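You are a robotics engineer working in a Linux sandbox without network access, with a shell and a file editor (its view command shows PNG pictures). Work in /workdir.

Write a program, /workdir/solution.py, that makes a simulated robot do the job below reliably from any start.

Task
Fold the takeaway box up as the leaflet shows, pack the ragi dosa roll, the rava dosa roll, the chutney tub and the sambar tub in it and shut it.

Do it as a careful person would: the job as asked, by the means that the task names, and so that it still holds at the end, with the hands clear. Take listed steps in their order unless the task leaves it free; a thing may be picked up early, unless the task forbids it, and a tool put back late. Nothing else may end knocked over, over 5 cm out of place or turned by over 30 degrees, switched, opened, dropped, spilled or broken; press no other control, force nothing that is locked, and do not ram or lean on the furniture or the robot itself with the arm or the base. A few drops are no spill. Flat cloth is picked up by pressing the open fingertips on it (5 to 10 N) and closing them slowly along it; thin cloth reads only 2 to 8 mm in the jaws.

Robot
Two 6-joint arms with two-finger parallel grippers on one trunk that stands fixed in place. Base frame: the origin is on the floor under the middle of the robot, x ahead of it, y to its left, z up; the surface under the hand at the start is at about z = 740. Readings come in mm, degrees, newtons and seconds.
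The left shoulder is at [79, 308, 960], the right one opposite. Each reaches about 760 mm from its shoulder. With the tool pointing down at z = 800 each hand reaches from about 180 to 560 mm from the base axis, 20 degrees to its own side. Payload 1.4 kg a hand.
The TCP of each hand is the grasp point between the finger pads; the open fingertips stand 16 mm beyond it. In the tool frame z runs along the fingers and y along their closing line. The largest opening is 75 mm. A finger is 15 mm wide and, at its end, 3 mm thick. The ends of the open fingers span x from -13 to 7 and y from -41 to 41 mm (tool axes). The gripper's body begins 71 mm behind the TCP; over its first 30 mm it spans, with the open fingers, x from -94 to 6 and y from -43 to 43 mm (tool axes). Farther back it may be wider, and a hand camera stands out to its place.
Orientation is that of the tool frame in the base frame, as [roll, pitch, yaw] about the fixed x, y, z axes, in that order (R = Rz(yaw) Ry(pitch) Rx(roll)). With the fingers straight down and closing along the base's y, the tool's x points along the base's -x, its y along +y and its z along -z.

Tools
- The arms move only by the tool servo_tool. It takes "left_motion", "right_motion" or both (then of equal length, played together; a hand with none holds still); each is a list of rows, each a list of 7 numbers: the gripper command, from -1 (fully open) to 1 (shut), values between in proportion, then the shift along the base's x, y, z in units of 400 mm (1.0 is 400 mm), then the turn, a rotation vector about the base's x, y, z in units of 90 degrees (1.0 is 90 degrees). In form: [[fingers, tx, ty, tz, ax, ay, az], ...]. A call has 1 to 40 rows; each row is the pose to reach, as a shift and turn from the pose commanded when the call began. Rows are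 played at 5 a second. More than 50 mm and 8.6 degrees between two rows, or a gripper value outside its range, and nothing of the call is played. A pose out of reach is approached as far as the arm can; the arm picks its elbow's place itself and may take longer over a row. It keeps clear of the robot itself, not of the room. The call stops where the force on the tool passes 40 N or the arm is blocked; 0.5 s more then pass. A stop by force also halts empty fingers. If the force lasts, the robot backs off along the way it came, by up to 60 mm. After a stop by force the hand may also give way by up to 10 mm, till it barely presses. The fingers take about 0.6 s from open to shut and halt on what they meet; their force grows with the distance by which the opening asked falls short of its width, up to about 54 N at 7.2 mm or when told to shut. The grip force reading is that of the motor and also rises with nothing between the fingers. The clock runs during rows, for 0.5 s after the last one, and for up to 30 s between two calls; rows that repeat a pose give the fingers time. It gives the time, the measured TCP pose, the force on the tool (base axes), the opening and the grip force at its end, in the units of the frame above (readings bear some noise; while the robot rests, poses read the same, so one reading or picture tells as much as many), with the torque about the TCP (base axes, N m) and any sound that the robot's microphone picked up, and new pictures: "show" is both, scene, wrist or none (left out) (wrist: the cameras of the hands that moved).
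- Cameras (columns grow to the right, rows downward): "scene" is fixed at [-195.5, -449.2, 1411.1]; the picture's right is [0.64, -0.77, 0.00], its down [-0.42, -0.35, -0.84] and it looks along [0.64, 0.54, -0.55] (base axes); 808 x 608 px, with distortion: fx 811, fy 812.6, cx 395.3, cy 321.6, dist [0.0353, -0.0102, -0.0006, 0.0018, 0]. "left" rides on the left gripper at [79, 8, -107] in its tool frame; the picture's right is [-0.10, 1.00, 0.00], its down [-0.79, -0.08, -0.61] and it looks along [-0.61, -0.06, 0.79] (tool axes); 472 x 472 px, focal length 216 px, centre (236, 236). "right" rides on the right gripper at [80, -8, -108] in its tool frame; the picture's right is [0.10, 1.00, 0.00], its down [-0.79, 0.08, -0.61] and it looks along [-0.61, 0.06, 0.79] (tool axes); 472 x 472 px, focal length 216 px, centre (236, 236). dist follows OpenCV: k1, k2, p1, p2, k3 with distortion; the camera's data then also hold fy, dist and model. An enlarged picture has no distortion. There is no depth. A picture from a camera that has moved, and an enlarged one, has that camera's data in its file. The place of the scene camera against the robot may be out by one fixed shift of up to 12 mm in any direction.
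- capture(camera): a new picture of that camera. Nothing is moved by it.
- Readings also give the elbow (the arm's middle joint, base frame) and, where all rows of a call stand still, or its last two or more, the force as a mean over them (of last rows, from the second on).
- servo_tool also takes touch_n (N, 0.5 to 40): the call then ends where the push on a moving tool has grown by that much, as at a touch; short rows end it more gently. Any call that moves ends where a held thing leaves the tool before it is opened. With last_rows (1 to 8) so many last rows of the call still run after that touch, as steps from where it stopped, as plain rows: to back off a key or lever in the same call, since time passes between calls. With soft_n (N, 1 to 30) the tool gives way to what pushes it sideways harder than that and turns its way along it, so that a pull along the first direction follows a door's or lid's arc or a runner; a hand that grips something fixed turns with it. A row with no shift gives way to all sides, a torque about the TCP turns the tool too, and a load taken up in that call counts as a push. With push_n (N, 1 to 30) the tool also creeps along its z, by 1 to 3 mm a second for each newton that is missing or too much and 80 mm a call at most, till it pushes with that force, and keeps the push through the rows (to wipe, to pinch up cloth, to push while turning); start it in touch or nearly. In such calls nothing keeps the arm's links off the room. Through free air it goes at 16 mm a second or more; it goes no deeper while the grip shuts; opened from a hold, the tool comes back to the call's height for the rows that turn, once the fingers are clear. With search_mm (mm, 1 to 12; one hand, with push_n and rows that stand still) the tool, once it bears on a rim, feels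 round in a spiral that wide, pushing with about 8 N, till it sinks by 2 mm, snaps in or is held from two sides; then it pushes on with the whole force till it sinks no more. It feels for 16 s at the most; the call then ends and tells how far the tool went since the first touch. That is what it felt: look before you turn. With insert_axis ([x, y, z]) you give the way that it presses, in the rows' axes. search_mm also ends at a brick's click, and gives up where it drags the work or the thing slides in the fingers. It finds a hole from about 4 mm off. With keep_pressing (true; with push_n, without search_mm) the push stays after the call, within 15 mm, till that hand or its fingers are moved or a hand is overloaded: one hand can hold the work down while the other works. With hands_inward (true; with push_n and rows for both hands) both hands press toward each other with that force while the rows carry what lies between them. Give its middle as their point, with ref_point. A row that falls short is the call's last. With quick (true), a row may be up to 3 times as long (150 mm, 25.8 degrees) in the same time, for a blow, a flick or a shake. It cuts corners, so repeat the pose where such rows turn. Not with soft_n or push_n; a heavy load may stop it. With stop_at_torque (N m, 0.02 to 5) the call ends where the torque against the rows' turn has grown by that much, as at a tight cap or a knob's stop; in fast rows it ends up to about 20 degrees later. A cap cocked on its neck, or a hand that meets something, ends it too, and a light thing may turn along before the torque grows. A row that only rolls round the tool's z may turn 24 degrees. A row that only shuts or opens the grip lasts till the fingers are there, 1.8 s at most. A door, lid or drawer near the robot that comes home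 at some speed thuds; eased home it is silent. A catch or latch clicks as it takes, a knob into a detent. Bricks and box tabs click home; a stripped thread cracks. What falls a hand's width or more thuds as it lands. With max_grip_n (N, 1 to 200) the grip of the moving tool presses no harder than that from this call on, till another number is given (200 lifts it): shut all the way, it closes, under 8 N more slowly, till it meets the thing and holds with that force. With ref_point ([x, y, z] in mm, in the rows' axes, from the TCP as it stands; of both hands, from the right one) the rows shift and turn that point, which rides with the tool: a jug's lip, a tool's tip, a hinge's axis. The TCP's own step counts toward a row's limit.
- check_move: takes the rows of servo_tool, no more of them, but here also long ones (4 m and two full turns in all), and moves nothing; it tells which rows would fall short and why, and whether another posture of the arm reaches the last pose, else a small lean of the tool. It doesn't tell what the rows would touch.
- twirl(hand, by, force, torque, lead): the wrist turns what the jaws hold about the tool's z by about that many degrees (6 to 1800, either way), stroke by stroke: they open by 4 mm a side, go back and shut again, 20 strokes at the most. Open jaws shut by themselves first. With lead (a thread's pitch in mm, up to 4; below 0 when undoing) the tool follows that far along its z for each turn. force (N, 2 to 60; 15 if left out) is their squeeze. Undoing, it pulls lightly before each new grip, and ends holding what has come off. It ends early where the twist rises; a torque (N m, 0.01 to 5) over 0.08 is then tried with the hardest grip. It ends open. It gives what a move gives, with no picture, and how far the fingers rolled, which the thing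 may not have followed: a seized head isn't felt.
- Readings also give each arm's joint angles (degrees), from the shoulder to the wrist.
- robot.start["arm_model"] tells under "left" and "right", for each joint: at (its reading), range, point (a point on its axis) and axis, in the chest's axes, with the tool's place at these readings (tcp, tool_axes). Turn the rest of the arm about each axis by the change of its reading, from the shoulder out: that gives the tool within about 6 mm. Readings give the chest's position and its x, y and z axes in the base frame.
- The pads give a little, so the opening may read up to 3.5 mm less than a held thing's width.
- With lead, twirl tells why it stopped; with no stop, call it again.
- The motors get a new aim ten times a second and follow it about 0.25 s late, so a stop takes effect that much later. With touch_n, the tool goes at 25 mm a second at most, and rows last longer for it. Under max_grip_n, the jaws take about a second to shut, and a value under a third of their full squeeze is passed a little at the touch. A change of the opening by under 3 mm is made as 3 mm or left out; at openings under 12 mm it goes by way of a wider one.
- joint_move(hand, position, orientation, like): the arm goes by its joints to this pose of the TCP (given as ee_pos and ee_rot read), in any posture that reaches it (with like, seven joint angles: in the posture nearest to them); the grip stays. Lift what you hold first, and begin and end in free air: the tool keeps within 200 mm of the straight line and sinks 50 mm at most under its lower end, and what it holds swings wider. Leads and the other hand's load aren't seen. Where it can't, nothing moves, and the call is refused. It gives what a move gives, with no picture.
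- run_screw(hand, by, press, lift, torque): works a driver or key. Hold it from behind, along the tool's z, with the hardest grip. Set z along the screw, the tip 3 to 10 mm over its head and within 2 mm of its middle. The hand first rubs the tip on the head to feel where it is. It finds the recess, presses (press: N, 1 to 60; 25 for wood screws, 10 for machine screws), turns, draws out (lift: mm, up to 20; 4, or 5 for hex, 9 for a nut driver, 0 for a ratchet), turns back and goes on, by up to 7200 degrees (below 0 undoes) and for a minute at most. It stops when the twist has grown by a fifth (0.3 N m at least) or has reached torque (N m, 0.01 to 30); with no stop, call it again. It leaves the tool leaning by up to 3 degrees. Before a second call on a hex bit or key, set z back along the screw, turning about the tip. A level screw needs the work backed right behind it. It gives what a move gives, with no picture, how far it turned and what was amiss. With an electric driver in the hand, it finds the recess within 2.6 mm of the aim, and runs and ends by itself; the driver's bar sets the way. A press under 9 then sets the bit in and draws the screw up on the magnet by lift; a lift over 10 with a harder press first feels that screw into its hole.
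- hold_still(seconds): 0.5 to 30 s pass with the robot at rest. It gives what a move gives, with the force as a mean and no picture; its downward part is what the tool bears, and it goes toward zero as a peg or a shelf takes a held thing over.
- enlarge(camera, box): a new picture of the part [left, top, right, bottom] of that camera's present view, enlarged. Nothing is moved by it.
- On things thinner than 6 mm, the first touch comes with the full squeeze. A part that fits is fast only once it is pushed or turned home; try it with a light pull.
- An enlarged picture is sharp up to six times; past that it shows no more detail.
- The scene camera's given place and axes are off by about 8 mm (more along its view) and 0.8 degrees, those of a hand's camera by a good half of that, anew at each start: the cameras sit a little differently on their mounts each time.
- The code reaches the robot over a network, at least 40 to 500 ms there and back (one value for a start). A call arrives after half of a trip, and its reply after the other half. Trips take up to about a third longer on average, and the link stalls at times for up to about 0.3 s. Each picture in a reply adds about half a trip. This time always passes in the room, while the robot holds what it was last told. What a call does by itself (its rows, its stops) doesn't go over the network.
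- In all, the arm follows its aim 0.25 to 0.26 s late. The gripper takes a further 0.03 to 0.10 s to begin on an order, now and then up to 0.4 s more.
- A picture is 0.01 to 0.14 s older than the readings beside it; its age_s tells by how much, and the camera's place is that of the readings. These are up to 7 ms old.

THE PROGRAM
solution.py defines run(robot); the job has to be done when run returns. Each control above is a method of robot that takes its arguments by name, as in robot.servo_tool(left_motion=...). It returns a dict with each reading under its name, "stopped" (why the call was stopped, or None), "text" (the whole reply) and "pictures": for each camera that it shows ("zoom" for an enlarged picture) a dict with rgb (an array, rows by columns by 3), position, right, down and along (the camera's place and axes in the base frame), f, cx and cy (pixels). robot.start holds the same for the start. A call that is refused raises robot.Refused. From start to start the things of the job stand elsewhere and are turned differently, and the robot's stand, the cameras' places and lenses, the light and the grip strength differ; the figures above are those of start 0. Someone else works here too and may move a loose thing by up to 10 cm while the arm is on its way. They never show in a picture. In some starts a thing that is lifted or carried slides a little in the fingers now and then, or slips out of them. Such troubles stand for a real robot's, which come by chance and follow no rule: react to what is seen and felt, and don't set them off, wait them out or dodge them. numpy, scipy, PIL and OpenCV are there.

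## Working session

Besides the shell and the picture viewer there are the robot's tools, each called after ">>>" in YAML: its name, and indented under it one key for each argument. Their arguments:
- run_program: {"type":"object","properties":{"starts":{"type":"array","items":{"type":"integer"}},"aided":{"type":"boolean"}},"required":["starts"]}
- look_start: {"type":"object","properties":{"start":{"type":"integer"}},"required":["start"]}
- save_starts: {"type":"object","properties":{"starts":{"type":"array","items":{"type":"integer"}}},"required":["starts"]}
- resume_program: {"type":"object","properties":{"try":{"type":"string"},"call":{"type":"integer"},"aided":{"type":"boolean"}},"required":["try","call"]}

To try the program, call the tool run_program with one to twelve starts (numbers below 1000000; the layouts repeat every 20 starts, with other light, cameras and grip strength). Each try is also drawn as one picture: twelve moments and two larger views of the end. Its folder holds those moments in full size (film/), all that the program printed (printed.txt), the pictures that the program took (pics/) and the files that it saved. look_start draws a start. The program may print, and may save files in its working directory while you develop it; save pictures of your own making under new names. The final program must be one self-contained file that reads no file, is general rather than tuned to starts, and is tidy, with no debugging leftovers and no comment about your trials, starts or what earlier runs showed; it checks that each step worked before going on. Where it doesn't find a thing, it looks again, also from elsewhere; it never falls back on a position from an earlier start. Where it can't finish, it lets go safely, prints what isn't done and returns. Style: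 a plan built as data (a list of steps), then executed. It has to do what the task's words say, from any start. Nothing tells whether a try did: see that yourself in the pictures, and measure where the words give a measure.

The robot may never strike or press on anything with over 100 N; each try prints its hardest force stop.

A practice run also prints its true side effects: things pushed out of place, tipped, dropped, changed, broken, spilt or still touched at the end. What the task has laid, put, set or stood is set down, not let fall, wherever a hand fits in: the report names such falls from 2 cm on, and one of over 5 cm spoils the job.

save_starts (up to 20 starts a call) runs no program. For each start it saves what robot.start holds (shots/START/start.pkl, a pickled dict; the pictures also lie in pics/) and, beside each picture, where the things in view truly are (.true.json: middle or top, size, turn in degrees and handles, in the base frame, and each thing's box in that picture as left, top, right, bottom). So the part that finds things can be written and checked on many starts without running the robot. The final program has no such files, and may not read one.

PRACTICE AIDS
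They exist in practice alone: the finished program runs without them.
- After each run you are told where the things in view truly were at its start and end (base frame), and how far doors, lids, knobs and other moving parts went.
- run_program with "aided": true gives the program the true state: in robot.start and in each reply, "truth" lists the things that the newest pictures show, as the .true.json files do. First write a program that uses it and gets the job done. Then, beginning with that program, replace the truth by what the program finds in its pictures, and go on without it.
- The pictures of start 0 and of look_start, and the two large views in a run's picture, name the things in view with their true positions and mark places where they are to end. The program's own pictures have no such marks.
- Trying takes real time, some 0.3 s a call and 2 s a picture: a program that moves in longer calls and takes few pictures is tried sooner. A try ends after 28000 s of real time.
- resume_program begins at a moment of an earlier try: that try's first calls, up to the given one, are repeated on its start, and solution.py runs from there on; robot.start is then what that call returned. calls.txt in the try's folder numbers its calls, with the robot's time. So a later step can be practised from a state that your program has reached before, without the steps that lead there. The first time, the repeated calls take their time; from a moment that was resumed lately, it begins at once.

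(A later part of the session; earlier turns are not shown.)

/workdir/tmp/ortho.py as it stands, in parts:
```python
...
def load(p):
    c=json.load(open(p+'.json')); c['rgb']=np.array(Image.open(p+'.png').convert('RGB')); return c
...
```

>>> run_program:
  starts: [4]
  aided: true

```text
start 4: the program ran to its end; ended at 53 s after 47 calls; force stops 0; side effects: none; picture: runs/003_start4/film.png
truly, at the start (base frame, mm): takeaway box middle [378.0, 45.0, 741.0], turned 178.0 degrees; ragi dosa roll middle [562.0, -424.0, 756.0], turned -138.0 degrees; takeaway box inside top [378.0, 43.0, 743.0], turned 178.0 degrees; rava dosa roll middle [516.0, -462.0, 756.0], turned -141.0 degrees; chutney tub middle [393.0, 341.0, 754.0], turned -67.0 degrees; sambar tub middle [485.0, 417.0, 754.0], turned 84.0 degrees; takeaway box right front ear middle [265.0, 173.0, 741.0], turned to -0.0 degrees (shut 90.0, open 0.0); takeaway box front wall middle [383.0, 168.0, 741.0], turned to -0.0 degrees (shut 90.0, open 0.0); takeaway box right lid wing middle [259.0, -195.0, 741.0], turned to 0.0 degrees (shut 90.0, open 0.0); takeaway box right side middle [260.0, 50.0, 741.0], turned to 0.0 degrees (shut 90.0, open 0.0); takeaway box wall top middle [384.0, 198.0, 741.0], turned to -0.0 degrees (shut 90.0, open 0.0); takeaway box lid middle [367.0, -196.0, 741.0], turned to 0.0 degrees (shut 90.0, open 0.0); takeaway box right back ear middle [254.0, -72.0, 741.0], turned to 0.0 degrees (shut 90.0, open 0.0); takeaway box inner wall middle [386.0, 227.0, 741.0], turned to -0.0 degrees (shut 90.0, open 0.0); takeaway box back wall middle [372.0, -78.0, 741.0], turned to -0.0 degrees (shut 90.0, open 0.0); takeaway box lid flap middle [362.0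, -309.0, 741.0], turned to 0.0 degrees (shut 90.0, open 0.0)
truly, at the end (base frame, mm): takeaway box middle [378.0, 45.0, 741.0], turned 178.0 degrees; ragi dosa roll middle [562.0, -424.0, 756.0], turned -138.0 degrees; takeaway box inside top [377.0, 43.0, 743.0], turned 178.0 degrees; rava dosa roll middle [516.0, -462.0, 756.0], turned -141.0 degrees; chutney tub middle [393.0, 341.0, 754.0], turned -67.0 degrees; sambar tub middle [485.0, 417.0, 754.0], turned 84.0 degrees; takeaway box front wall middle [383.0, 168.0, 742.0], turned to 0.0 degrees (shut 90.0, open 0.0); takeaway box right side middle [259.0, 50.0, 742.0], turned to 0.0 degrees (shut 90.0, open 0.0); takeaway box wall top middle [384.0, 198.0, 742.0], turned to -0.0 degrees (shut 90.0, open 0.0); takeaway box left side middle [496.0, 40.0, 742.0], turned to 0.0 degrees (shut 90.0, open 0.0); takeaway box right front ear middle [265.0, 173.0, 742.0], turned to 0.0 degrees (shut 90.0, open 0.0); takeaway box left front ear middle [501.0, 162.0, 742.0], turned to 0.0 degrees (shut 90.0, open 0.0); takeaway box inner wall middle [385.0, 227.0, 742.0], turned to -0.0 degrees (shut 90.0, open 0.0); takeaway box back wall middle [372.0, -78.0, 741.0], turned to 0.0 degrees (shut 90.0, open 0.0); takeaway box right back ear middle [254.0, -72.0, 742.0], turned to 0.0 degrees (shut 90.0, open 0.0); takeaway box left back ear middle [490.0, -82.0, 742.0], turned to 0.0 degrees (shut 90.0, open 0.0)
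truly, parts that move: takeaway box right front ear turns from 90 (shut) to 0 (open) degrees: -0 at the start, -0 to -0 on the way, 0 at the end; takeaway box front wall turns from 90 (shut) to 0 (open) degrees: -0 at the start, -0 to -0 on the way, 0 at the end; takeaway box right lid wing turns from 90 (shut) to 0 (open) degrees: 0 at the start, 0 to 0 on the way, 0 at the end; takeaway box right side turns from 90 (shut) to 0 (open) degrees: 0 at the start, 0 to 0 on the way, 0 at the end; takeaway box wall top turns from 90 (shut) to 0 (open) degrees: -0 at the start, -0 to -0 on the way, -0 at the end; takeaway box lid turns from 90 (shut) to 0 (open) degrees: 0 at the start, 0 to 0 on the way, 0 at the end; takeaway box right back ear turns from 90 (shut) to 0 (open) degrees: 0 at the start, 0 to 0 on the way, 0 at the end; takeaway box inner wall turns from 90 (shut) to 0 (open) degrees: -0 at the start, -0 to -0 on the way, -0 at the end
.5 -0.2] [-0.1  0.  -0.2] F [-0.2, 0.4, 1.9] w 0.0 None 16
[380, 80, 764] t 38.6 p [379.3  79.8 764.1] err [-0.7 -0.2  0.1] [-0.1  0.  -0.2] F [-1.0, 0.6, 1.5] w 0.0 None 16
[380, 80, 760] t 39.9 p [379.1  79.5 760.7] err [-0.9 -0.5  0.7] [-0.1  0.1 -0.2] F [0.4, 0.0, 1.5] w 0.0 None 16
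[380, 80, 756] t 41.3 p [378.8  79.6 759.2] err [-1.2 -0.4  3.2] [-0.1  0.1 -0.2] F [-0.8, 1.1, 7.9] w 0.0 None 16
[380, 80, 752] t 42.6 p [378.9  80.2 758.5] err [-1.1  0.2  6.5] [-0.2  0.4 -0.1] F [-1.5, 1.0, 14.7] w 0.0 None 16
[380, 80, 748] t 43.8 p [378.1  79.7 757.7] err [-1.9 -0.3  9.7] [-0.3  0.5 -0.2] F [-0.1, 1.4, 18.5] w 0.0 None 16
[380, 80, 744] t 45.1 p [377.5  79.7 757.3] err [-2.5 -0.3 13.3] [-0.5  0.8 -0.2] F [0.6, 1.8, 25.0] w 0.0 None 16
[380, 80, 740] t 46.4 p [375.3  80.8 755. ] err [-4.7  0.8 15. ] [-0.2  1.6 -0.2] F [-0.1, 1.8, 29.0] w 0.0 None 16
[380, 80, 736] t 47.6 p [373.9  81.4 752.2] err [-6.1  1.4 16.2] [-0.1  2.  -0.2] F [1.1, 2.8, 31.3] w 0.0 None 16
[380, 80, 800] t 49.8 p [377.9  80.3 799.2] err [-2.1  0.3 -0.8] [-0.2  0.2 -0.3] F [1.1, -0.5, -2.9] w 0.0 None 16
[380, 80, 740] t 51.0 p [378.3  79.5 797.6] err [-1.7 -0.5 57.6] [-0.2  0.2 -0.2] F [0.4, -0.4, -0.3] w 0.0 stopped in row 1 (left hand): the force on the tool changed by as much as was asked; the commanded pose now lies on the row's line, as far along as the tool got 16
t: 51.0
left_ee_pos: [378.3, 79.5, 797.6]
left_ee_rot: [-179.8, -0.2, 179.8]
left_wrist_force: [0.4, -0.4, -0.3]
left_ft_torque: [-0.02, 0.03, -0.02]
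left_width: 0.0
left_finger_force: 39.0
left_joint angles: [31.2, 43.0, 0.0, 87.9, 49.1, 89.7, 31.0]
left_elbow: [230.9, 196.1, 1153.3]
right_ee_pos: [300.5, -145.2, 1009.4]
right_ee_rot: [179.7, 0.0, -179.8]
right_wrist_force: [-0.4, -0.3, -1.1]
right_ft_torque: [0.02, -0.01, -0.02]
right_width: 75.0
right_finger_force: 0.0
right_joint angles: [28.5, 11.6, 0.0, 85.1, 83.2, 89.7, 28.2]
right_elbow: [124.0, -265.0, 1219.0]
left joints allow a turn about the tool's z of: [150.0, -80.0]
chest position: [0.1, -0.0, 960.1]
chest axes: [[1.0, 0.0, 0.0], [0.0, 1.0, 0.0], [0.0, 0.0, 1.0]]
stopped in row 1 (left hand): the force on the tool changed by as much as was asked; the commanded pose now lies on the row's line, as far along as the tool got
[380, 80, 740] t 52.1 p [378.3  79.5 797.6] err [-1.7 -0.5 57.6] [-0.2  0.2 -0.2] F [0.4, -0.7, -1.5] w 0.0 None 16
[380, 80, 790] t 53.1 p [378.4  79.  845.9] err [-1.6 -1.  55.9] [-0.2  0.2 -0.2] F [-0.3, 1.5, -1.9] w 0.0 None 16
```

```bash
cd /workdir; grep '^\[' runs/003_start4/printed.txt | cut -c1-150| head -28; cat > tmp/m.py <<'E'
import sys,glob
from PIL import Image,ImageDraw
# usage: m.py cols width files...
cols=int(sys.argv[1]);w=int(sys.argv[2]);fs=sys.argv[3:]
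ims=[Image.open(f).convert('RGB') for f in fs]
ims=[i.resize((w,int(w*i.size[1]/i.size[0])),Image.LANCZOS) for i in ims]
h=max(i.size[1] for i in ims)
W=Image.new('RGB',(cols*w,h*((len(ims)+cols-1)//cols)))
for k,i in enumerate(ims):
    ImageDraw.Draw(i).text((3,3),fs[k].split('/')[-1],fill=(0,255,255)); W.paste(i,(k%cols*w,k//cols*h))
W.save('/workdir/tmp/m.png')
E
python3 tmp/m.py 3 560 runs/003_start4/a[0-5].png
```

```text
[380, 150, 850] t 1.8 p [379.  150.8 851.6] err [-1.   0.8  1.6] [ 0.2  0.1 -0. ] F [-4.8, 1.9, 0.6] w 75.0 None 16
[380, 150, 850] t 4.5 p [379.4 151.1 850.2] err [-0.6  1.1  0.2] [ 0.1 -0.1  0. ] F [-5.4, 2.5, 0.0] w 75.0 None 16
[380, 150, 850] t 8.3 p [379.7 149.9 849.8] err [-0.3 -0.1 -0.2] [-0.1  0.1 -0.4] F [3.1, -1.5, -0.5] w 0.0 None 16
[380, 150, 850] t 12.7 p [380.2 150.2 849.3] err [ 0.2  0.2 -0.7] [0.1 0.4 0.3] F [3.0, -1.3, -0.4] w 0.0 None 16
[380, 150, 850] t 15.3 p [380.2 149.6 849.5] err [ 0.2 -0.4 -0.5] [ 0.   0.1 -0.3] F [2.7, -1.4, 0.1] w 0.0 None 16
[383, 150, 850] t 16.2 p [383.1 150.1 850.1] err [0.1 0.1 0.1] [-0.  -0.1 -0.1] F [-0.1, -1.3, -1.8] w 0.0 None 16
[386, 150, 850] t 17.1 p [386.1 149.9 850.2] err [ 0.1 -0.1  0.2] [-0.  -0.1 -0. ] F [-3.4, 1.5, -0.3] w 0.0 None 16
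[389, 150, 850] t 18.0 p [389.1 149.9 850.3] err [ 0.1 -0.1  0.3] [ 0.  -0.1  0.1] F [-3.8, 1.1, -0.6] w 0.0 None 16
[392, 150, 850] t 18.8 p [392.  149.7 850.4] err [ 0.  -0.3  0.4] [ 0.  -0.1  0.1] F [-0.4, -0.6, 1.6] w 0.0 None 16
[389, 150, 850] t 19.7 p [389.  150.3 849.2] err [ 0.   0.3 -0.8] [ 0.1  0.1 -0. ] F [3.2, -1.0, 0.3] w 0.0 None 16
[386, 150, 850] t 20.5 p [386.5 150.  849.4] err [ 0.5  0.  -0.6] [ 0.1  0.2 -0.2] F [2.9, -0.8, -0.8] w 0.0 None 16
[383, 150, 850] t 21.4 p [383.3 150.3 849.3] err [ 0.3  0.3 -0.7] [ 0.1  0.1 -0.2] F [6.2, -1.9, -1.6] w 0.0 None 16
[380, 150, 850] t 22.2 p [379.8 149.9 850. ] err [-0.2 -0.1  0. ] [ 0.1  0.1 -0.2] F [6.0, -2.3, -0.6] w 0.0 None 16
[377, 150, 850] t 23.1 p [376.5 150.5 849.6] err [-0.5  0.5 -0.4] [ 0.1  0.1 -0.2] F [3.6, -1.2, -0.6] w 0.0 None 16
[374, 150, 850] t 24.0 p [373.3 151.1 849.2] err [-0.7  1.1 -0.8] [ 0.1  0.2 -0.2] F [4.7, -1.7, -0.3] w 0.0 None 16
[374, 150, 847] t 24.8 p [373.  150.  847.2] err [-1.   0.   0.2] [-0.   0.  -0.2] F [1.0, 0.4, 0.8] w 0.0 None 16
[374, 150, 844] t 25.7 p [373.9 149.8 844. ] err [-0.1 -0.2  0. ] [-0.   0.  -0.2] F [0.1, 0.3, 1.5] w 0.0 None 16
[374, 150, 841] t 26.5 p [374.2 149.8 841.6] err [ 0.2 -0.2  0.6] [-0.  -0.1 -0.2] F [-0.1, 0.4, 2.3] w 0.0 None 16
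[374, 150, 844] t 27.4 p [374.3 150.1 842.9] err [ 0.3  0.1 -1.1] [-0.   0.  -0.2] F [-0.5, 0.1, -1.2] w 0.0 None 16
[374, 150, 847] t 28.2 p [374.  150.  845.9] err [ 0.   0.  -1.1] [ 0.   0.1 -0.2] F [0.5, -0.6, -0.9] w 0.0 None 16
[374, 150, 850] t 29.1 p [373.8 150.3 848.4] err [-0.2  0.3 -1.6] [ 0.1  0.1 -0.1] F [0.7, -0.4, -2.2] w 0.0 None 16
[374, 150, 853] t 30.0 p [374.1 149.9 852.7] err [ 0.1 -0.1 -0.3] [-0.   0.  -0.2] F [0.7, 0.3, -3.0] w 0.0 None 16
[374, 150, 856] t 30.8 p [374.1 150.2 854.7] err [ 0.1  0.2 -1.3] [ 0.   0.1 -0.2] F [-0.6, 0.5, -0.6] w 0.0 None 16
[380, 80, 790] t 32.3 p [378.3  80.5 790.3] err [-1.7  0.5  0.3] [-0.1  0.1 -0.2] F [-4.9, 2.8, 1.8] w 0.0 None 16
[380, 80, 780] t 33.5 p [379.3  80.  779.7] err [-0.7  0.  -0.3] [-0.1  0.  -0.2] F [-0.3, 0.6, 0.9] w 0.0 None 16
[380, 80, 776] t 34.8 p [379.1  79.7 775.8] err [-0.9 -0.3 -0.2] [-0.1  0.1 -0.2] F [-1.8, 1.4, 0.4] w 0.0 None 16
[380, 80, 772] t 36.1 p [379.2  80.1 771.7] err [-0.8  0.1 -0.3] [-0.1  0.1 -0.2] F [-1.5, 0.4, 0.6] w 0.0 None 16
[380, 80, 768] t 37.4 p [379.2  79.5 767.8] err [-0.8 -0.5 -0.2] [-0.1  0.  -0.2] F [-0.2, 0.4, 1.9] w 0.0 None 16
```

View /workdir/tmp/m.png

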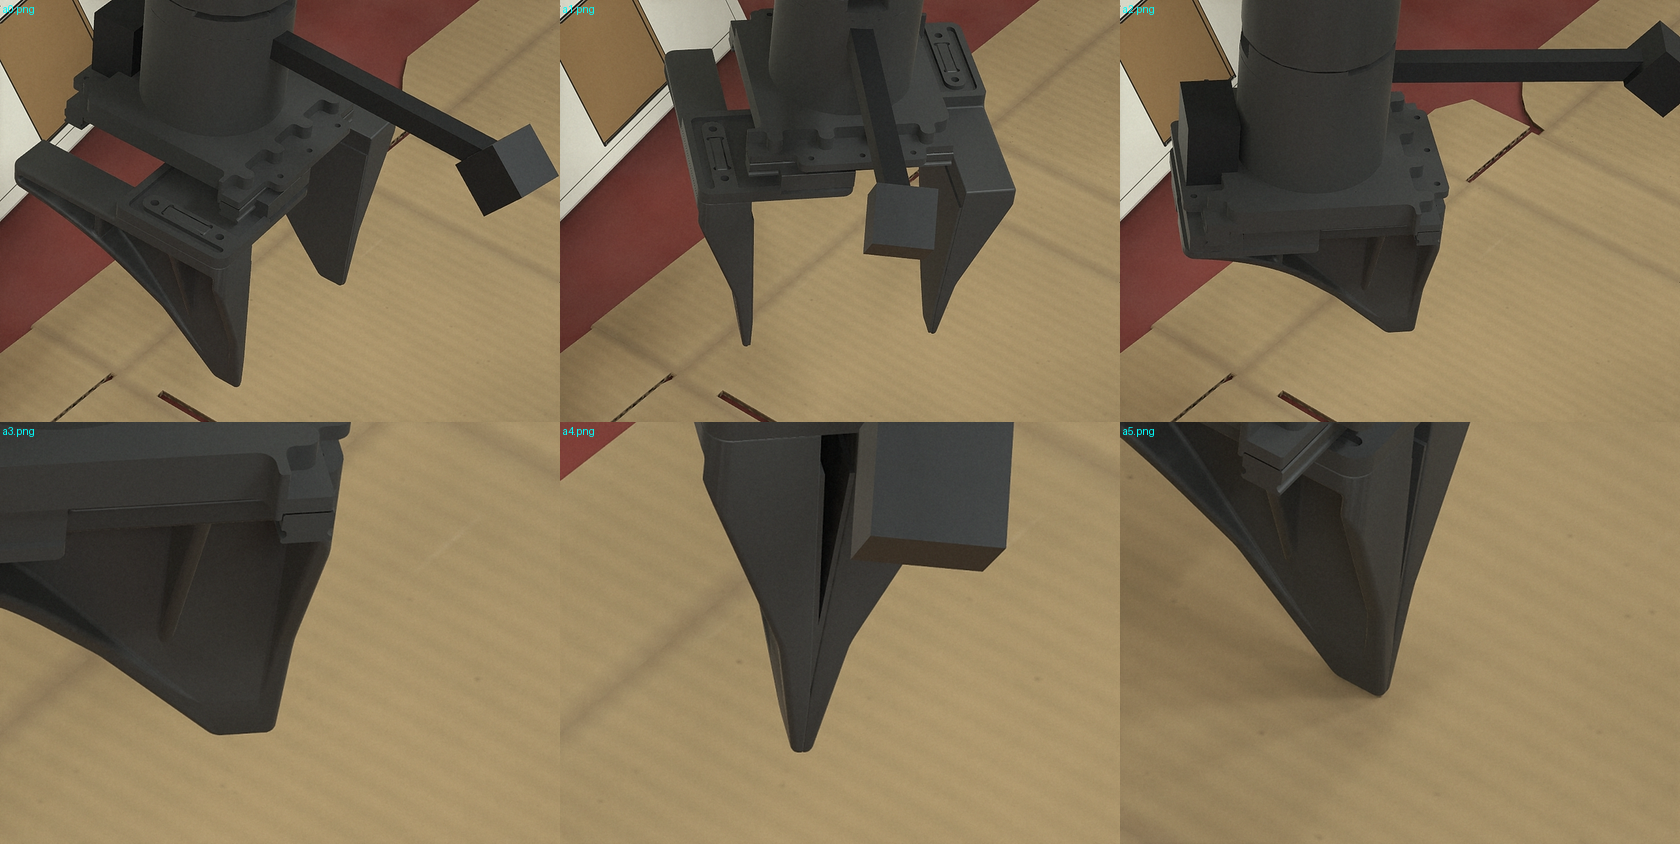

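View /workdir/runs/003_start4/film.png

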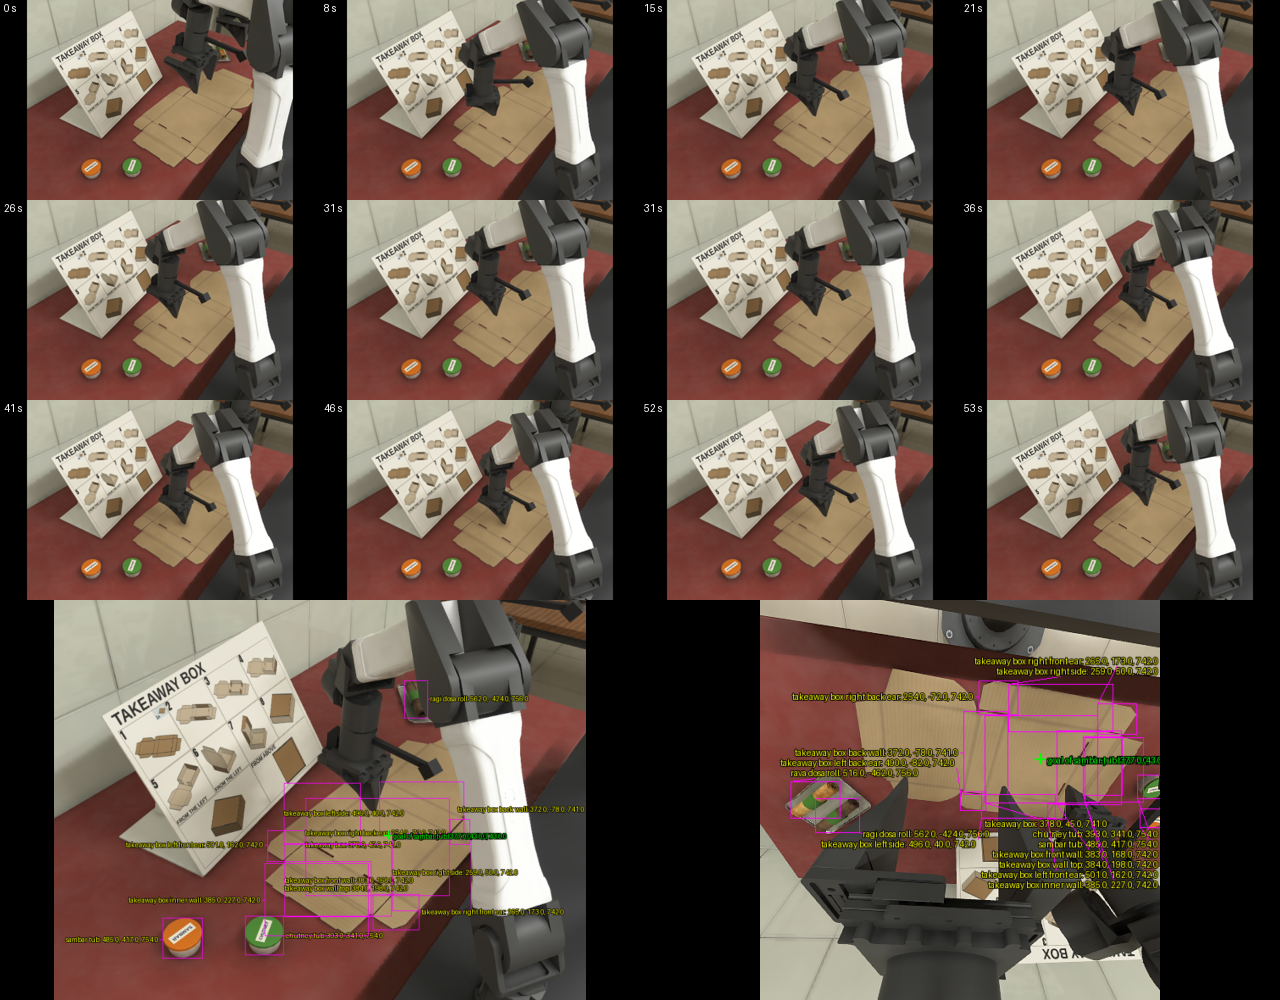

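```bash
cd /workdir; mkdir -p src; cat > src/kin.py <<'E'
import numpy as np
from scipy.spatial.transform import Rotation as Rot
def unit(v):
    v=np.asarray(v,float); return v/np.linalg.norm(v)
L1,L2=264.0,252.2
def ik(hand,tcp,R):
    """joint angles (deg) j1,j2,elbow,pitch,side,roll and points; None when out of reach"""
    s=1 if hand=='left' else -1
    W=np.asarray(tcp)-R@np.array([-44.0*-1,0,166.4])
    W=np.asarray(tcp)+R@np.array([-44.0,0,-166.4])
    b=np.array([60,300*s,960.]); d=W-b; az=np.arctan2(d[1],d[0])
    er=np.array([np.cos(az),np.sin(az),0]); en=np.array([-np.sin(az),np.cos(az),0]); ez=np.array([0,0,1.])
    z=R[:,2]; pz=unit(z-en*(z@en)); side=np.degrees(np.arcsin(z@en))
    P4=W-73.9*pz; q=P4-b-20*er; r,h=q@er,q[2]; D=np.hypot(r,h)
    if D>=L1+L2: return dict(ok=False,D=D,pitch=0,side=side,roll=0,W=W,P4=P4,E=b+20*er+unit(q)*L1,S=b+20*er,j2=0,el=0)
    a=np.arctan2(h,r)+np.arccos((L1*L1+D*D-L2*L2)/(2*L1*D))
    E=b+20*er+L1*(np.cos(a)*er+np.sin(a)*ez); f=P4-E; fa=np.arctan2(f[2],f@er)
    j2=90-np.degrees(a); el=np.degrees(a-fa)+13.8
    pitch=np.degrees(fa-np.arctan2(pz[2],pz@er))-13.8
    x0=-np.cross(en,pz)*-1; x0=unit(np.cross(en,pz)); 
    roll=np.degrees(np.arctan2(np.cross(x0,R[:,0])@z,x0@R[:,0]))
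    return dict(ok=abs(pitch)<88 and abs(side)<88 and abs(roll)<118 and -88<j2<118,D=D,az=np.degrees(az),j2=j2,el=el,pitch=pitch,side=side,roll=roll,W=W,P4=P4,E=E,S=b+20*er)
if __name__=='__main__':
    import pickle
    for i in (0,1,5):
        s=pickle.load(open(f'shots/{i}/start.pkl','rb'))
        for h in ('left','right'):
            k=ik(h,s[h+'_ee_pos'],Rot.from_euler('xyz',s[h+'_ee_rot'],degrees=True).as_matrix())
            print({a:np.round(b,1).tolist() for a,b in k.items() if a not in 'WP4S'},s[h+'_joint angles'],s[h+'_elbow'])
E
python3 src/kin.py
cat > src/dev.py <<'E'
import numpy as np, pickle
from PIL import Image
from scipy.spatial.transform import Rotation as Rot
np.set_printoptions(precision=1,suppress=True,linewidth=200)
UP=np.array([0,0,1.])
def unit(v):
    v=np.asarray(v,float); return v/np.linalg.norm(v)
def rot(axis,deg): return Rot.from_rotvec(unit(axis)*np.radians(deg)).as_matrix()
def aim(z,x):
    z=unit(z); x=np.asarray(x,float); x=unit(x-z*(x@z)); return np.column_stack([x,np.cross(z,x),z])
def lean(toward,deg):
    t=unit([toward[0],toward[1],0]); return -UP*np.cos(np.radians(deg))+t*np.sin(np.radians(deg))
TIP=np.array([0,0,16.])
class Rig:
    def __init__(s,robot):
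        s.robot=robot; s.r=robot.start; s.cmd={h:s.pose(h) for h in ('left','right')}; s.n=0; s.T={}; s.note()
        s.g={h:1-2*s.r[h+'_width']/75 if s.r[h+'_width']>1 else 1 for h in s.cmd}
        s.g={h:float(np.clip(g,-1,1)) for h,g in s.g.items()}
        s.sc=robot.start['pictures'].get('scene')
    def note(s):
        s.fresh=set()
        for t in s.r.get('truth',[]):
            n=t['name'].replace('takeaway box ',''); s.T[n]=t; s.fresh.add(n)
    def pose(s,h): return np.array(s.r[h+'_ee_pos'],float),Rot.from_euler('xyz',s.r[h+'_ee_rot'],degrees=True).as_matrix()
    def tip(s,h,cmd=False):
        p,R=s.cmd[h] if cmd else s.pose(h); return p+R@TIP
    def box(s):
        b=s.T['takeaway box']; a=b['yaw']; return np.array(b['centre'][:2]+[740.]),rot(UP,a)
    def angles(s):
        ab=lambda n:''.join(w[0] for w in n.split())
        return ' '.join(f"{ab(n)}={t['now']:.0f}" for n,t in sorted(s.T.items()) if n in s.fresh and 'now' in t and abs(t['now'])>.6)
    def rep(s,tag,hs):
        b=s.T.get('takeaway box'); o=f"{tag} t={s.r['t']:.0f}"
        for h in hs:
            p,R=s.pose(h); o+=f" {h[0]}:{s.tip(h)} e{s.tip(h)-s.tip(h,1)} F{np.array(s.r[h+'_wrist_force']).round()} w{s.r[h+'_width']:.0f}"
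        if b: o+=f" box{np.array(b['centre'],int)},{b['yaw']:.0f},{b['tilt']} "+s.angles()
        if s.r['stopped']: o+=' STOP '+s.r['stopped']
        for l in s.r['text'].split('\n'):
            if 'sound' in l or 'click' in l or 'heard' in l or 'short' in l: o+=' | '+l
        print(o)
    def go(s,tag='',step=30,hold=0,quiet=False,kw={},**paths):
        """paths: hand -> list of (tip, R, grip) waypoints, None keeps"""
        m=max(len(p) for p in paths.values()); rows={h:[] for h in paths}
        cur={h:(s.tip(h,1),s.cmd[h][1],s.g[h]) for h in paths}
        for i in range(m):
            nxt={}; n=1
            for h,p in paths.items():
                w=p[min(i,len(p)-1)]; w=list(w)+[None]*(3-len(w))
                nxt[h]=tuple(c if v is None else v for c,v in zip(cur[h],w))
                n=max(n,np.linalg.norm(nxt[h][0]-cur[h][0])/step,np.degrees(Rot.from_matrix(nxt[h][1]@cur[h][1].T).magnitude())/7)
            n=int(np.ceil(n))
            for h in paths:
                rv=Rot.from_matrix(nxt[h][1]@cur[h][1].T).as_rotvec()
                for k in range(1,n+1):
                    R=Rot.from_rotvec(rv*k/n).as_matrix()@cur[h][1]
                    rows[h].append((cur[h][0]+(nxt[h][0]-cur[h][0])*k/n-R@TIP,R,nxt[h][2]))
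            cur=nxt
        for h in rows: rows[h]+=[rows[h][-1]]*hold
        N=len(next(iter(rows.values())))
        for a in range(0,N,20):
            args={}
            for h in rows:
                p0,R0=s.cmd[h]
                args[h+'_motion']=[[float(g),*((p-p0)/400),*(Rot.from_matrix(R@R0.T).as_rotvec()/(np.pi/2))] for p,R,g in rows[h][a:a+20]]
            s.r=s.robot.servo_tool(**args,**kw); s.note()
            for h in rows:
                p,R,g=rows[h][a:a+20][-1]; s.cmd[h]=(p,R); s.g[h]=g
            if s.r['stopped']:
                s.rep(tag,paths)
                for h in rows: s.cmd[h]=s.pose(h)
                return False
        if not quiet: s.rep(tag,paths)
        return True
    def zoom(s,P,w,name=None):
        if s.sc is None: s.sc=s.robot.capture(camera='scene')['pictures']['scene']
        c=s.sc; d=np.array(P)-c['position']; z=d@c['along']; w=w*c['f']/z
        x=c['f']*d@c['right']/z+c['cx']; y=c['f']*d@c['down']/z+c['cy']
        x=np.clip(x,w,808-w); y=np.clip(y,w*.75,608-w*.75)
        r=s.robot.enlarge(camera='scene',box=[x-w,y-w*.75,x+w,y+w*.75]); s.save(r['pictures']['zoom'],name)
    def shot(s,cam,name=None):
        r=s.robot.capture(camera=cam); s.save(r['pictures'][cam],name)
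        if 'truth' in r: s.r['truth']=r['truth']; s.note()
    def save(s,p,name):
        s.n+=1; Image.fromarray(p['rgb']).save(f"v{s.n:02d}_{name or ''}.png")
E
cat > exp.py <<'E'
def run(robot):
    g=Rig(robot); o,B=g.box(); W=lambda u,v,z:o+B@np.array([u,v,z],float); U,V=B[:,0],B[:,1]
    Rr=aim(lean(-V,35),[-1,0,0]); Rl=aim(lean(-U,5),-V)
    g.go('pre',left=[(W(160,-40,80),Rl,1)],right=[(W(-30,10,80),Rr,1)])
    g.go('down',step=15,left=[(W(160,-40,-2),)],right=[(W(-30,10,-4),)],hold=2)
    g.zoom(W(80,0,30),200)
    for u in range(156,135,-3): g.go(f'in{u}',left=[(W(u,-40,-1),)])
    g.zoom(W(145,-40,10),60)
    for a in range(5,131,10):
        r=53-7
        g.go(f'a{a}',left=[(W(91.6+r*np.cos(np.radians(a))+3*np.sin(np.radians(a)),-40,r*np.sin(np.radians(a))-1),)])
        if a in (25,65,125): g.zoom(W(100,0,30),150)
    g.go('off',left=[(W(130,-40,70),)],hold=3)
    g.zoom(W(100,0,30),150)
    g.go('wait',left=[(None,)],hold=15)
E
cat > mk.sh <<'E'
#!/bin/bash
cd /workdir; cat src/dev.py exp.py > solution.py
E
chmod +x mk.sh; ./mk.sh
```

```text
Traceback (most recent call last):
numpy._core._exceptions._UFuncOutputCastingError: Cannot cast ufunc 'multiply' output from dtype('float64') to dtype('bool') with casting rule 'same_kind'

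During handling of the above exception, another exception occurred:

Traceback (most recent call last):
  File "/workdir/src/kin.py", line 29, in <module>
    print({a:np.round(b,1).tolist() for a,b in k.items() if a not in 'WP4S'},s[h+'_joint angles'],s[h+'_elbow'])
             ~~~~~~~~^^^^^
numpy._core._exceptions._UFuncOutputCastingError: Cannot cast ufunc 'multiply' output from dtype('float64') to dtype('bool') with casting rule 'same_kind'
```

>>> run_program:
  starts: [4]
  aided: true

```text
start 4: the program ran to its end; ended at 32 s after 30 calls; force stops 0; side effects: dosa box is still touched; picture: runs/004_start4/film.png
truly, at the start (base frame, mm): takeaway box middle [378.0, 45.0, 741.0], turned 178.0 degrees; ragi dosa roll middle [562.0, -424.0, 756.0], turned -138.0 degrees; takeaway box inside top [378.0, 43.0, 743.0], turned 178.0 degrees; rava dosa roll middle [516.0, -462.0, 756.0], turned -141.0 degrees; chutney tub middle [393.0, 341.0, 754.0], turned -67.0 degrees; sambar tub middle [485.0, 417.0, 754.0], turned 84.0 degrees; takeaway box right front ear middle [265.0, 173.0, 741.0], turned to -0.0 degrees (shut 90.0, open 0.0); takeaway box front wall middle [383.0, 168.0, 741.0], turned to -0.0 degrees (shut 90.0, open 0.0); takeaway box right lid wing middle [259.0, -195.0, 741.0], turned to 0.0 degrees (shut 90.0, open 0.0); takeaway box right side middle [260.0, 50.0, 741.0], turned to 0.0 degrees (shut 90.0, open 0.0); takeaway box wall top middle [384.0, 198.0, 741.0], turned to -0.0 degrees (shut 90.0, open 0.0); takeaway box lid middle [367.0, -196.0, 741.0], turned to 0.0 degrees (shut 90.0, open 0.0); takeaway box right back ear middle [254.0, -72.0, 741.0], turned to 0.0 degrees (shut 90.0, open 0.0);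 takeaway box inner wall middle [386.0, 227.0, 741.0], turned to -0.0 degrees (shut 90.0, open 0.0); takeaway box back wall middle [372.0, -78.0, 741.0], turned to -0.0 degrees (shut 90.0, open 0.0); takeaway box lid flap middle [362.0, -309.0, 741.0], turned to 0.0 degrees (shut 90.0, open 0.0)
truly, at the end (base frame, mm): takeaway box middle [378.0, 50.0, 741.0], turned 178.0 degrees; ragi dosa roll middle [562.0, -424.0, 756.0], turned -138.0 degrees; takeaway box inside top [378.0, 48.0, 743.0], turned 178.0 degrees; rava dosa roll middle [516.0, -462.0, 756.0], turned -141.0 degrees; chutney tub middle [393.0, 341.0, 754.0], turned -67.0 degrees; sambar tub middle [485.0, 417.0, 754.0], turned 84.0 degrees; takeaway box right side middle [260.0, 55.0, 741.0], turned to 0.0 degrees (shut 90.0, open 0.0); takeaway box left side middle [496.0, 44.0, 742.0], turned to 0.0 degrees (shut 90.0, open 0.0); takeaway box back wall middle [373.0, -74.0, 741.0], turned to 0.0 degrees (shut 90.0, open 0.0); takeaway box right front ear middle [266.0, 177.0, 742.0], turned to -0.0 degrees (shut 90.0, open 0.0); takeaway box left back ear middle [491.0, -78.0, 742.0], turned to 0.0 degrees (shut 90.0, open 0.0); takeaway box front wall middle [384.0, 173.0, 741.0], turned to 0.0 degrees (shut 90.0, open 0.0); takeaway box right back ear middle [255.0, -68.0, 742.0], turned to 0.0 degrees (shut 90.0, open 0.0); takeaway box left front ear middle [501.0, 167.0, 742.0], turned to -0.0 degrees (shut 90.0, open 0.0); takeaway box wall top middle [385.0, 203.0, 742.0], turned to -0.0 degrees (shut 90.0, open 0.0); takeaway box inner wall middle [386.0, 232.0, 742.0], turned to -0.0 degrees (shut 90.0, open 0.0)
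truly, parts that move: takeaway box right front ear turns from 90 (shut) to 0 (open) degrees: -0 at the start, -0 to -0 on the way, -0 at the end; takeaway box front wall turns from 90 (shut) to 0 (open) degrees: -0 at the start, -0 to -0 on the way, 0 at the end; takeaway box right lid wing turns from 90 (shut) to 0 (open) degrees: 0 at the start, 0 to 0 on the way, 0 at the end; takeaway box right side turns from 90 (shut) to 0 (open) degrees: 0 at the start, 0 to 0 on the way, 0 at the end; takeaway box wall top turns from 90 (shut) to 0 (open) degrees: -0 at the start, -0 to -0 on the way, -0 at the end; takeaway box lid turns from 90 (shut) to 0 (open) degrees: 0 at the start, 0 to 0 on the way, 0 at the end; takeaway box right back ear turns from 90 (shut) to 0 (open) degrees: 0 at the start, 0 to 0 on the way, 0 at the end; takeaway box inner wall turns from 90 (shut) to 0 (open) degrees: -0 at the start, -0 to -0 on the way, -0 at the end
pre t=4 l:[219.3  91.2 820.9] e[-0.2  0.6  0.9] F[0. 0. 2.] w0 r:[407.   33.7 820.8] e[-0.6 -0.3  0.8] F[-5. -2.  1.] w0 box[378  45 741],178,0 
down t=6 l:[219.8  90.9 740.4] e[0.4 0.4 2.4] F[-1.  1.  6.] w0 r:[406.8  38.6 743.4] e[-0.9  4.6  7.4] F[-2. -3.  9.] w0 box[378  49 741],178,0 
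in156 t=7 l:[220.6  91.4 740.4] e[-2.9  1.   1.4] F[-3. -1.  8.] w0 box[378  49 741],178,0 
in153 t=8 l:[220.7  91.5 740.4] e[-5.8  1.1  1.4] F[-6.  1.  8.] w0 box[378  49 741],178,0 
in150 t=9 l:[221.   91.4 740.3] e[-8.5  1.1  1.3] F[-6. -1.  8.] w0 box[378  49 741],178,0 
in147 t=10 l:[221.2  91.3 740.3] e[-11.3   1.2   1.3] F[-6. -1. 10.] w0 box[378  49 741],178,0 
in144 t=11 l:[221.2  91.3 740.6] e[-14.3   1.3   1.6] F[-8. -3. 11.] w0 box[378  49 741],178,0 
in141 t=11 l:[221.3  91.2 740.7] e[-17.2   1.3   1.7] F[-9. -1. 10.] w0 box[378  49 741],178,0 
in138 t=12 l:[221.8  91.4 740.6] e[-19.7   1.6   1.6] F[-9. -1. 11.] w0 box[378  49 741],178,0 
a5 t=14 l:[236.5  91.2 742.9] e[-5.3  1.5 -0.1] F[-1.  0. -1.] w0 box[378  49 741],178,0 
a15 t=15 l:[241.6  89.5 750.6] e[-1.1 -0.2 -0.4] F[-0. -2. -2.] w0 box[378  49 741],178,0 
a25 t=16 l:[243.7  90.  757.9] e[-1.2  0.3 -0.6] F[-2.  1. -1.] w0 box[378  49 741],178,0 
a35 t=17 l:[246.4  89.5 765.2] e[-2.1 -0.  -0.2] F[-0. -0. -1.] w0 box[378  49 741],178,0 
a45 t=18 l:[251.4  89.3 771.3] e[-1.8 -0.1 -0.3] F[-0. -1. -2.] w0 box[378  49 741],178,0 
a55 t=19 l:[257.7  88.6 775.4] e[-1.3 -0.6 -1.3] F[-3.  2. -0.] w0 box[378  49 741],178,0 
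a65 t=20 l:[264.5  89.5 779.3] e[-1.2  0.6 -1.4] F[-2.  2. -2.] w0 box[378  49 741],178,0 
a75 t=21 l:[273.2  88.5 783.6] e[ 0.1 -0.2  0.1] F[-3.  2.  1.] w0 box[378  49 741],178,0 
a85 t=22 l:[281.1  88.5 785.7] e[0.3 0.1 0.8] F[-2.  2.  0.] w0 box[378  49 741],178,0 
a95 t=23 l:[289.3  89.  785.7] e[0.4 0.9 0.8] F[-1.  3.  0.] w0 box[378  49 741],178,0 
a105 t=24 l:[297.7  87.5 784.9] e[ 0.9 -0.3  1.4] F[-1.  2.  1.] w0 box[378  49 741],178,0 
a115 t=24 l:[305.1  88.1 781.7] e[0.6 0.5 1. ] F[-4.  3.  2.] w0 box[378  49 741],178,0 
a125 t=25 l:[311.8  88.2 777.2] e[0.1 0.9 0.5] F[-4.  2.  1.] w0 box[378  49 741],178,0 
off t=28 l:[249.7  89.2 809.2] e[ 0.2 -0.3 -0.8] F[ 0. -2. -1.] w0 box[378  49 741],178,0 
wait t=32 l:[249.7  89.2 809.3] e[ 0.2 -0.3 -0.7] F[ 2. -2. -2.] w0 box[378  50 741],178,0
```

```bash
cd /workdir; sed -i 's/np.round(b,1).tolist()/np.round(np.array(b,float),1).tolist()/' src/kin.py; python3 src/kin.py; cat > exp.py <<'E'
def run(robot):
    g=Rig(robot); o,B=g.box(); W=lambda u,v,z:o+B@np.array([u,v,z],float); U,V=B[:,0],B[:,1]
    Rr=aim(lean(-V,35),[-1,0,0]); Rl=aim(lean(-U,5),-V)
    g.go('pre',left=[(W(160,-40,80),Rl,1)],right=[(W(-30,10,80),Rr,1)])
    g.go('down',step=15,left=[(W(156,-40,-1),)],right=[(W(-30,10,-4),)],hold=2)
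    o,B=g.box()
    g.go('hover',left=[(W(156,-40,2),)])
    for u in range(153,130,-3): g.go(f'in{u}',left=[(W(u,-40,1.5),)])
    g.zoom(W(145,-40,10),60)
    for a in range(5,131,10):
        r=53-10
        g.go(f'a{a}',left=[(W(91.6+r*np.cos(np.radians(a))+3*np.sin(np.radians(a)),-40,r*np.sin(np.radians(a))+1.5),)])
        if a in (25,65,125): g.zoom(W(100,0,30),150)
    g.go('off',left=[(W(130,-40,70),)],hold=3)
    g.zoom(W(100,0,30),150)
    g.go('wait',left=[(None,)],hold=15)
E
./mk.sh
```

```text
{'ok': 1.0, 'D': 401.3, 'az': 22.3, 'j2': 16.7, 'el': 91.8, 'pitch': 71.4, 'side': 0.2, 'roll': 22.1, 'E': [148.8, 336.4, 1212.8]} [-22.3, 16.8, 0.0, 91.7, 71.5, 90.2, -22.1] [149.2, 336.1, 1213.0]
{'ok': 1.0, 'D': 364.1, 'az': -12.5, 'j2': 7.1, 'el': 104.1, 'pitch': 68.9, 'side': -0.4, 'roll': -12.5, 'E': [111.2, -311.3, 1222.0]} [-12.5, 7.0, 0.0, 104.1, 69.0, 90.4, -12.5] [110.9, -310.9, 1222.1]
{'ok': 1.0, 'D': 412.4, 'az': -43.5, 'j2': 16.0, 'el': 87.8, 'pitch': 76.1, 'side': -0.1, 'roll': -43.3, 'E': [127.3, 236.1, 1213.7]} [43.5, 16.0, 0.0, 87.8, 76.1, 89.9, 43.4] [127.0, 236.0, 1213.9]
{'ok': 1.0, 'D': 402.4, 'az': 11.4, 'j2': 7.1, 'el': 91.4, 'pitch': 81.3, 'side': 0.3, 'roll': 11.2, 'E': [111.8, -289.5, 1222.0]} [11.4, 7.1, 0.0, 91.3, 81.4, 89.8, 11.3] [111.9, -290.1, 1222.3]
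{'ok': 1.0, 'D': 401.5, 'az': 27.7, 'j2': 5.2, 'el': 91.7, 'pitch': 82.9, 'side': 0.6, 'roll': 27.6, 'E': [98.8, 320.3, 1222.9]} [-27.7, 5.2, 0.0, 91.6, 83.0, 90.6, -27.5] [99.0, 320.0, 1223.0]
{'ok': 1.0, 'D': 412.5, 'az': 14.7, 'j2': 11.5, 'el': 87.7, 'pitch': 80.6, 'side': 0.2, 'roll': 14.6, 'E': [130.4, -281.5, 1218.7]} [14.7, 11.5, 0.0, 87.8, 80.6, 89.8, 14.6] [130.1, -281.9, 1218.8]
```

>>> run_program:
  starts: [4]
  aided: true

```text
start 4: the program ran to its end; ended at 33 s after 31 calls; force stops 0; side effects: dosa box is still touched; picture: runs/005_start4/film.png
truly, at the start (base frame, mm): takeaway box middle [378.0, 45.0, 741.0], turned 178.0 degrees; ragi dosa roll middle [562.0, -424.0, 756.0], turned -138.0 degrees; takeaway box inside top [378.0, 43.0, 743.0], turned 178.0 degrees; rava dosa roll middle [516.0, -462.0, 756.0], turned -141.0 degrees; chutney tub middle [393.0, 341.0, 754.0], turned -67.0 degrees; sambar tub middle [485.0, 417.0, 754.0], turned 84.0 degrees; takeaway box right front ear middle [265.0, 173.0, 741.0], turned to -0.0 degrees (shut 90.0, open 0.0); takeaway box front wall middle [383.0, 168.0, 741.0], turned to -0.0 degrees (shut 90.0, open 0.0); takeaway box right lid wing middle [259.0, -195.0, 741.0], turned to 0.0 degrees (shut 90.0, open 0.0); takeaway box right side middle [260.0, 50.0, 741.0], turned to 0.0 degrees (shut 90.0, open 0.0); takeaway box wall top middle [384.0, 198.0, 741.0], turned to -0.0 degrees (shut 90.0, open 0.0); takeaway box lid middle [367.0, -196.0, 741.0], turned to 0.0 degrees (shut 90.0, open 0.0); takeaway box right back ear middle [254.0, -72.0, 741.0], turned to 0.0 degrees (shut 90.0, open 0.0); takeaway box inner wall middle [386.0, 227.0, 741.0], turned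 to -0.0 degrees (shut 90.0, open 0.0); takeaway box back wall middle [372.0, -78.0, 741.0], turned to -0.0 degrees (shut 90.0, open 0.0); takeaway box lid flap middle [362.0, -309.0, 741.0], turned to 0.0 degrees (shut 90.0, open 0.0)
truly, at the end (base frame, mm): takeaway box middle [381.0, 50.0, 741.0], turned 176.0 degrees; ragi dosa roll middle [562.0, -424.0, 756.0], turned -138.0 degrees; takeaway box inside top [381.0, 48.0, 743.0], turned 176.0 degrees; rava dosa roll middle [516.0, -462.0, 756.0], turned -141.0 degrees; chutney tub middle [393.0, 341.0, 754.0], turned -67.0 degrees; sambar tub middle [485.0, 417.0, 754.0], turned 84.0 degrees; takeaway box right side middle [263.0, 57.0, 741.0], turned to 0.0 degrees (shut 90.0, open 0.0); takeaway box left side middle [499.0, 42.0, 742.0], turned to 0.0 degrees (shut 90.0, open 0.0); takeaway box back wall middle [373.0, -73.0, 741.0], turned to 0.0 degrees (shut 90.0, open 0.0); takeaway box right front ear middle [271.0, 179.0, 742.0], turned to 0.0 degrees (shut 90.0, open 0.0); takeaway box left back ear middle [491.0, -80.0, 742.0], turned to 0.0 degrees (shut 90.0, open 0.0); takeaway box front wall middle [389.0, 173.0, 742.0], turned to 0.0 degrees (shut 90.0, open 0.0); takeaway box right back ear middle [256.0, -65.0, 742.0], turned to 0.0 degrees (shut 90.0, open 0.0); takeaway box left front ear middle [507.0, 164.0, 742.0], turned to -0.0 degrees (shut 90.0, open 0.0); takeaway box wall top middle [391.0, 202.0, 742.0], turned to -0.0 degrees (shut 90.0, open 0.0); takeaway box inner wall middle [393.0, 232.0, 742.0], turned to -0.0 degrees (shut 90.0, open 0.0)
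truly, parts that move: takeaway box right front ear turns from 90 (shut) to 0 (open) degrees: -0 at the start, -0 to -0 on the way, 0 at the end; takeaway box front wall turns from 90 (shut) to 0 (open) degrees: -0 at the start, -0 to -0 on the way, 0 at the end; takeaway box right lid wing turns from 90 (shut) to 0 (open) degrees: 0 at the start, 0 to 0 on the way, 0 at the end; takeaway box right side turns from 90 (shut) to 0 (open) degrees: 0 at the start, 0 to 0 on the way, 0 at the end; takeaway box wall top turns from 90 (shut) to 0 (open) degrees: -0 at the start, -0 to -0 on the way, -0 at the end; takeaway box lid turns from 90 (shut) to 0 (open) degrees: 0 at the start, 0 to 0 on the way, 0 at the end; takeaway box right back ear turns from 90 (shut) to 0 (open) degrees: 0 at the start, 0 to 0 on the way, 0 at the end; takeaway box inner wall turns from 90 (shut) to 0 (open) degrees: -0 at the start, -0 to -0 on the way, -0 at the end
pre t=4 l:[219.5  92.2 820.7] e[0.  1.6 0.7] F[ 1. -1.  0.] w0 r:[407.4  33.8 820.9] e[-0.3 -0.2  0.9] F[ 3.  2. -0.] w0 box[378  45 741],178,0 
down t=6 l:[223.2  90.8 740.4] e[-0.3  0.4  1.4] F[-2.  1.  5.] w0 r:[406.3  37.7 743.4] e[-1.3  3.7  7.4] F[-2. -3.  8.] w0 box[378  47 741],177,0 
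hover t=7 l:[224.1  95.7 742.3] e[-0.2  0.6  0.3] F[ 0. -2. -2.] w0 box[378  47 741],177,0 
in153 t=8 l:[226.8  95.2 742.4] e[-0.5  0.3  0.9] F[-2.  1.  2.] w0 box[378  47 741],177,0 
in150 t=8 l:[229.8  94.6 742.1] e[-0.5 -0.2  0.6] F[-2.  0.  1.] w0 box[378  47 741],177,0 
in147 t=9 l:[232.7  93.8 742.2] e[-0.6 -0.9  0.7] F[-1.  1.  1.] w0 box[378  47 741],177,0 
in144 t=10 l:[236.   94.5 742. ] e[-0.3  0.   0.5] F[-2.  2.  2.] w0 box[378  47 741],177,0 
in141 t=11 l:[236.3  96.3 741.8] e[-3.   2.   0.3] F[-2.  2.  1.] w0 box[378  47 741],177,0 
in138 t=12 l:[236.8  97.  741.4] e[-5.4  2.8 -0.1] F[-4.  2.  1.] w0 box[378  47 741],177,0 
in135 t=13 l:[238.8  96.2 741.9] e[-6.5  2.2  0.4] F[-4.  4.  1.] w0 box[380  48 741],177,0 
in132 t=13 l:[240.4  96.4 741.6] e[-7.9  2.5  0.1] F[-4.  1.  1.] w0 box[381  49 741],176,0 
a5 t=15 l:[243.   94.7 745.4] e[-2.6  0.7  0.2] F[ 1. -1. -2.] w0 box[381  49 741],176,0 
a15 t=16 l:[244.5  94.  752.5] e[-1.8  0.1 -0.2] F[ 2. -2. -2.] w0 box[381  49 741],176,0 
a25 t=16 l:[246.4  93.4 759.2] e[-2.  -0.4 -0.5] F[ 0. -2. -3.] w0 box[381  49 741],176,0 
a35 t=18 l:[250.4  92.5 765. ] e[-1.3 -1.2 -1.2] F[-1. -1. -2.] w0 box[381  49 741],176,0 
a45 t=19 l:[254.1  93.1 770.8] e[-2.  -0.3 -1.1] F[-2.  1. -1.] w0 box[381  49 741],176,0 
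a55 t=20 l:[260.9  93.3 775.6] e[-0.7  0.2 -1.2] F[-0. -0. -2.] w0 box[381  49 741],176,0 
a65 t=20 l:[267.2  93.  780.2] e[-0.6  0.2 -0.3] F[ 0.  0. -1.] w0 box[381  49 741],176,0 
a75 t=22 l:[275.   92.5 783.9] e[0.4 0.  0.8] F[-2.  1. -1.] w0 box[381  49 741],176,0 
a85 t=23 l:[282.4  91.1 785. ] e[ 0.5 -1.   0.6] F[-2.  0.  1.] w0 box[381  49 741],176,0 
a95 t=24 l:[289.6  91.5 785.1] e[ 0.3 -0.2  0.7] F[-4.  4.  2.] w0 box[381  49 741],176,0 
a105 t=24 l:[296.3  91.2 783.6] e[-0.5 -0.1  0.5] F[-1.  2.  1.] w0 box[381  49 741],176,0 
a115 t=25 l:[303.8  91.7 780.1] e[-0.2  0.8 -0.4] F[-4.  3.  1.] w0 box[381  49 741],176,0 
a125 t=26 l:[310.4  91.1 777.2] e[-0.4  0.5  0.4] F[-3.  1.  1.] w0 box[381  49 741],176,0 
off t=28 l:[251.2  91.9 809.6] e[ 0.9 -1.8 -0.4] F[ 1. -2. -0.] w0 box[381  50 741],176,0 
wait t=33 l:[251.2  91.9 809.6] e[ 0.9 -1.8 -0.4] F[ 1. -2. -1.] w0 box[381  50 741],176,0
```

```bash
cd /workdir; python3 tmp/m.py 2 600 runs/005_start4/v0[12]*.png
```

```text
(no output)
```

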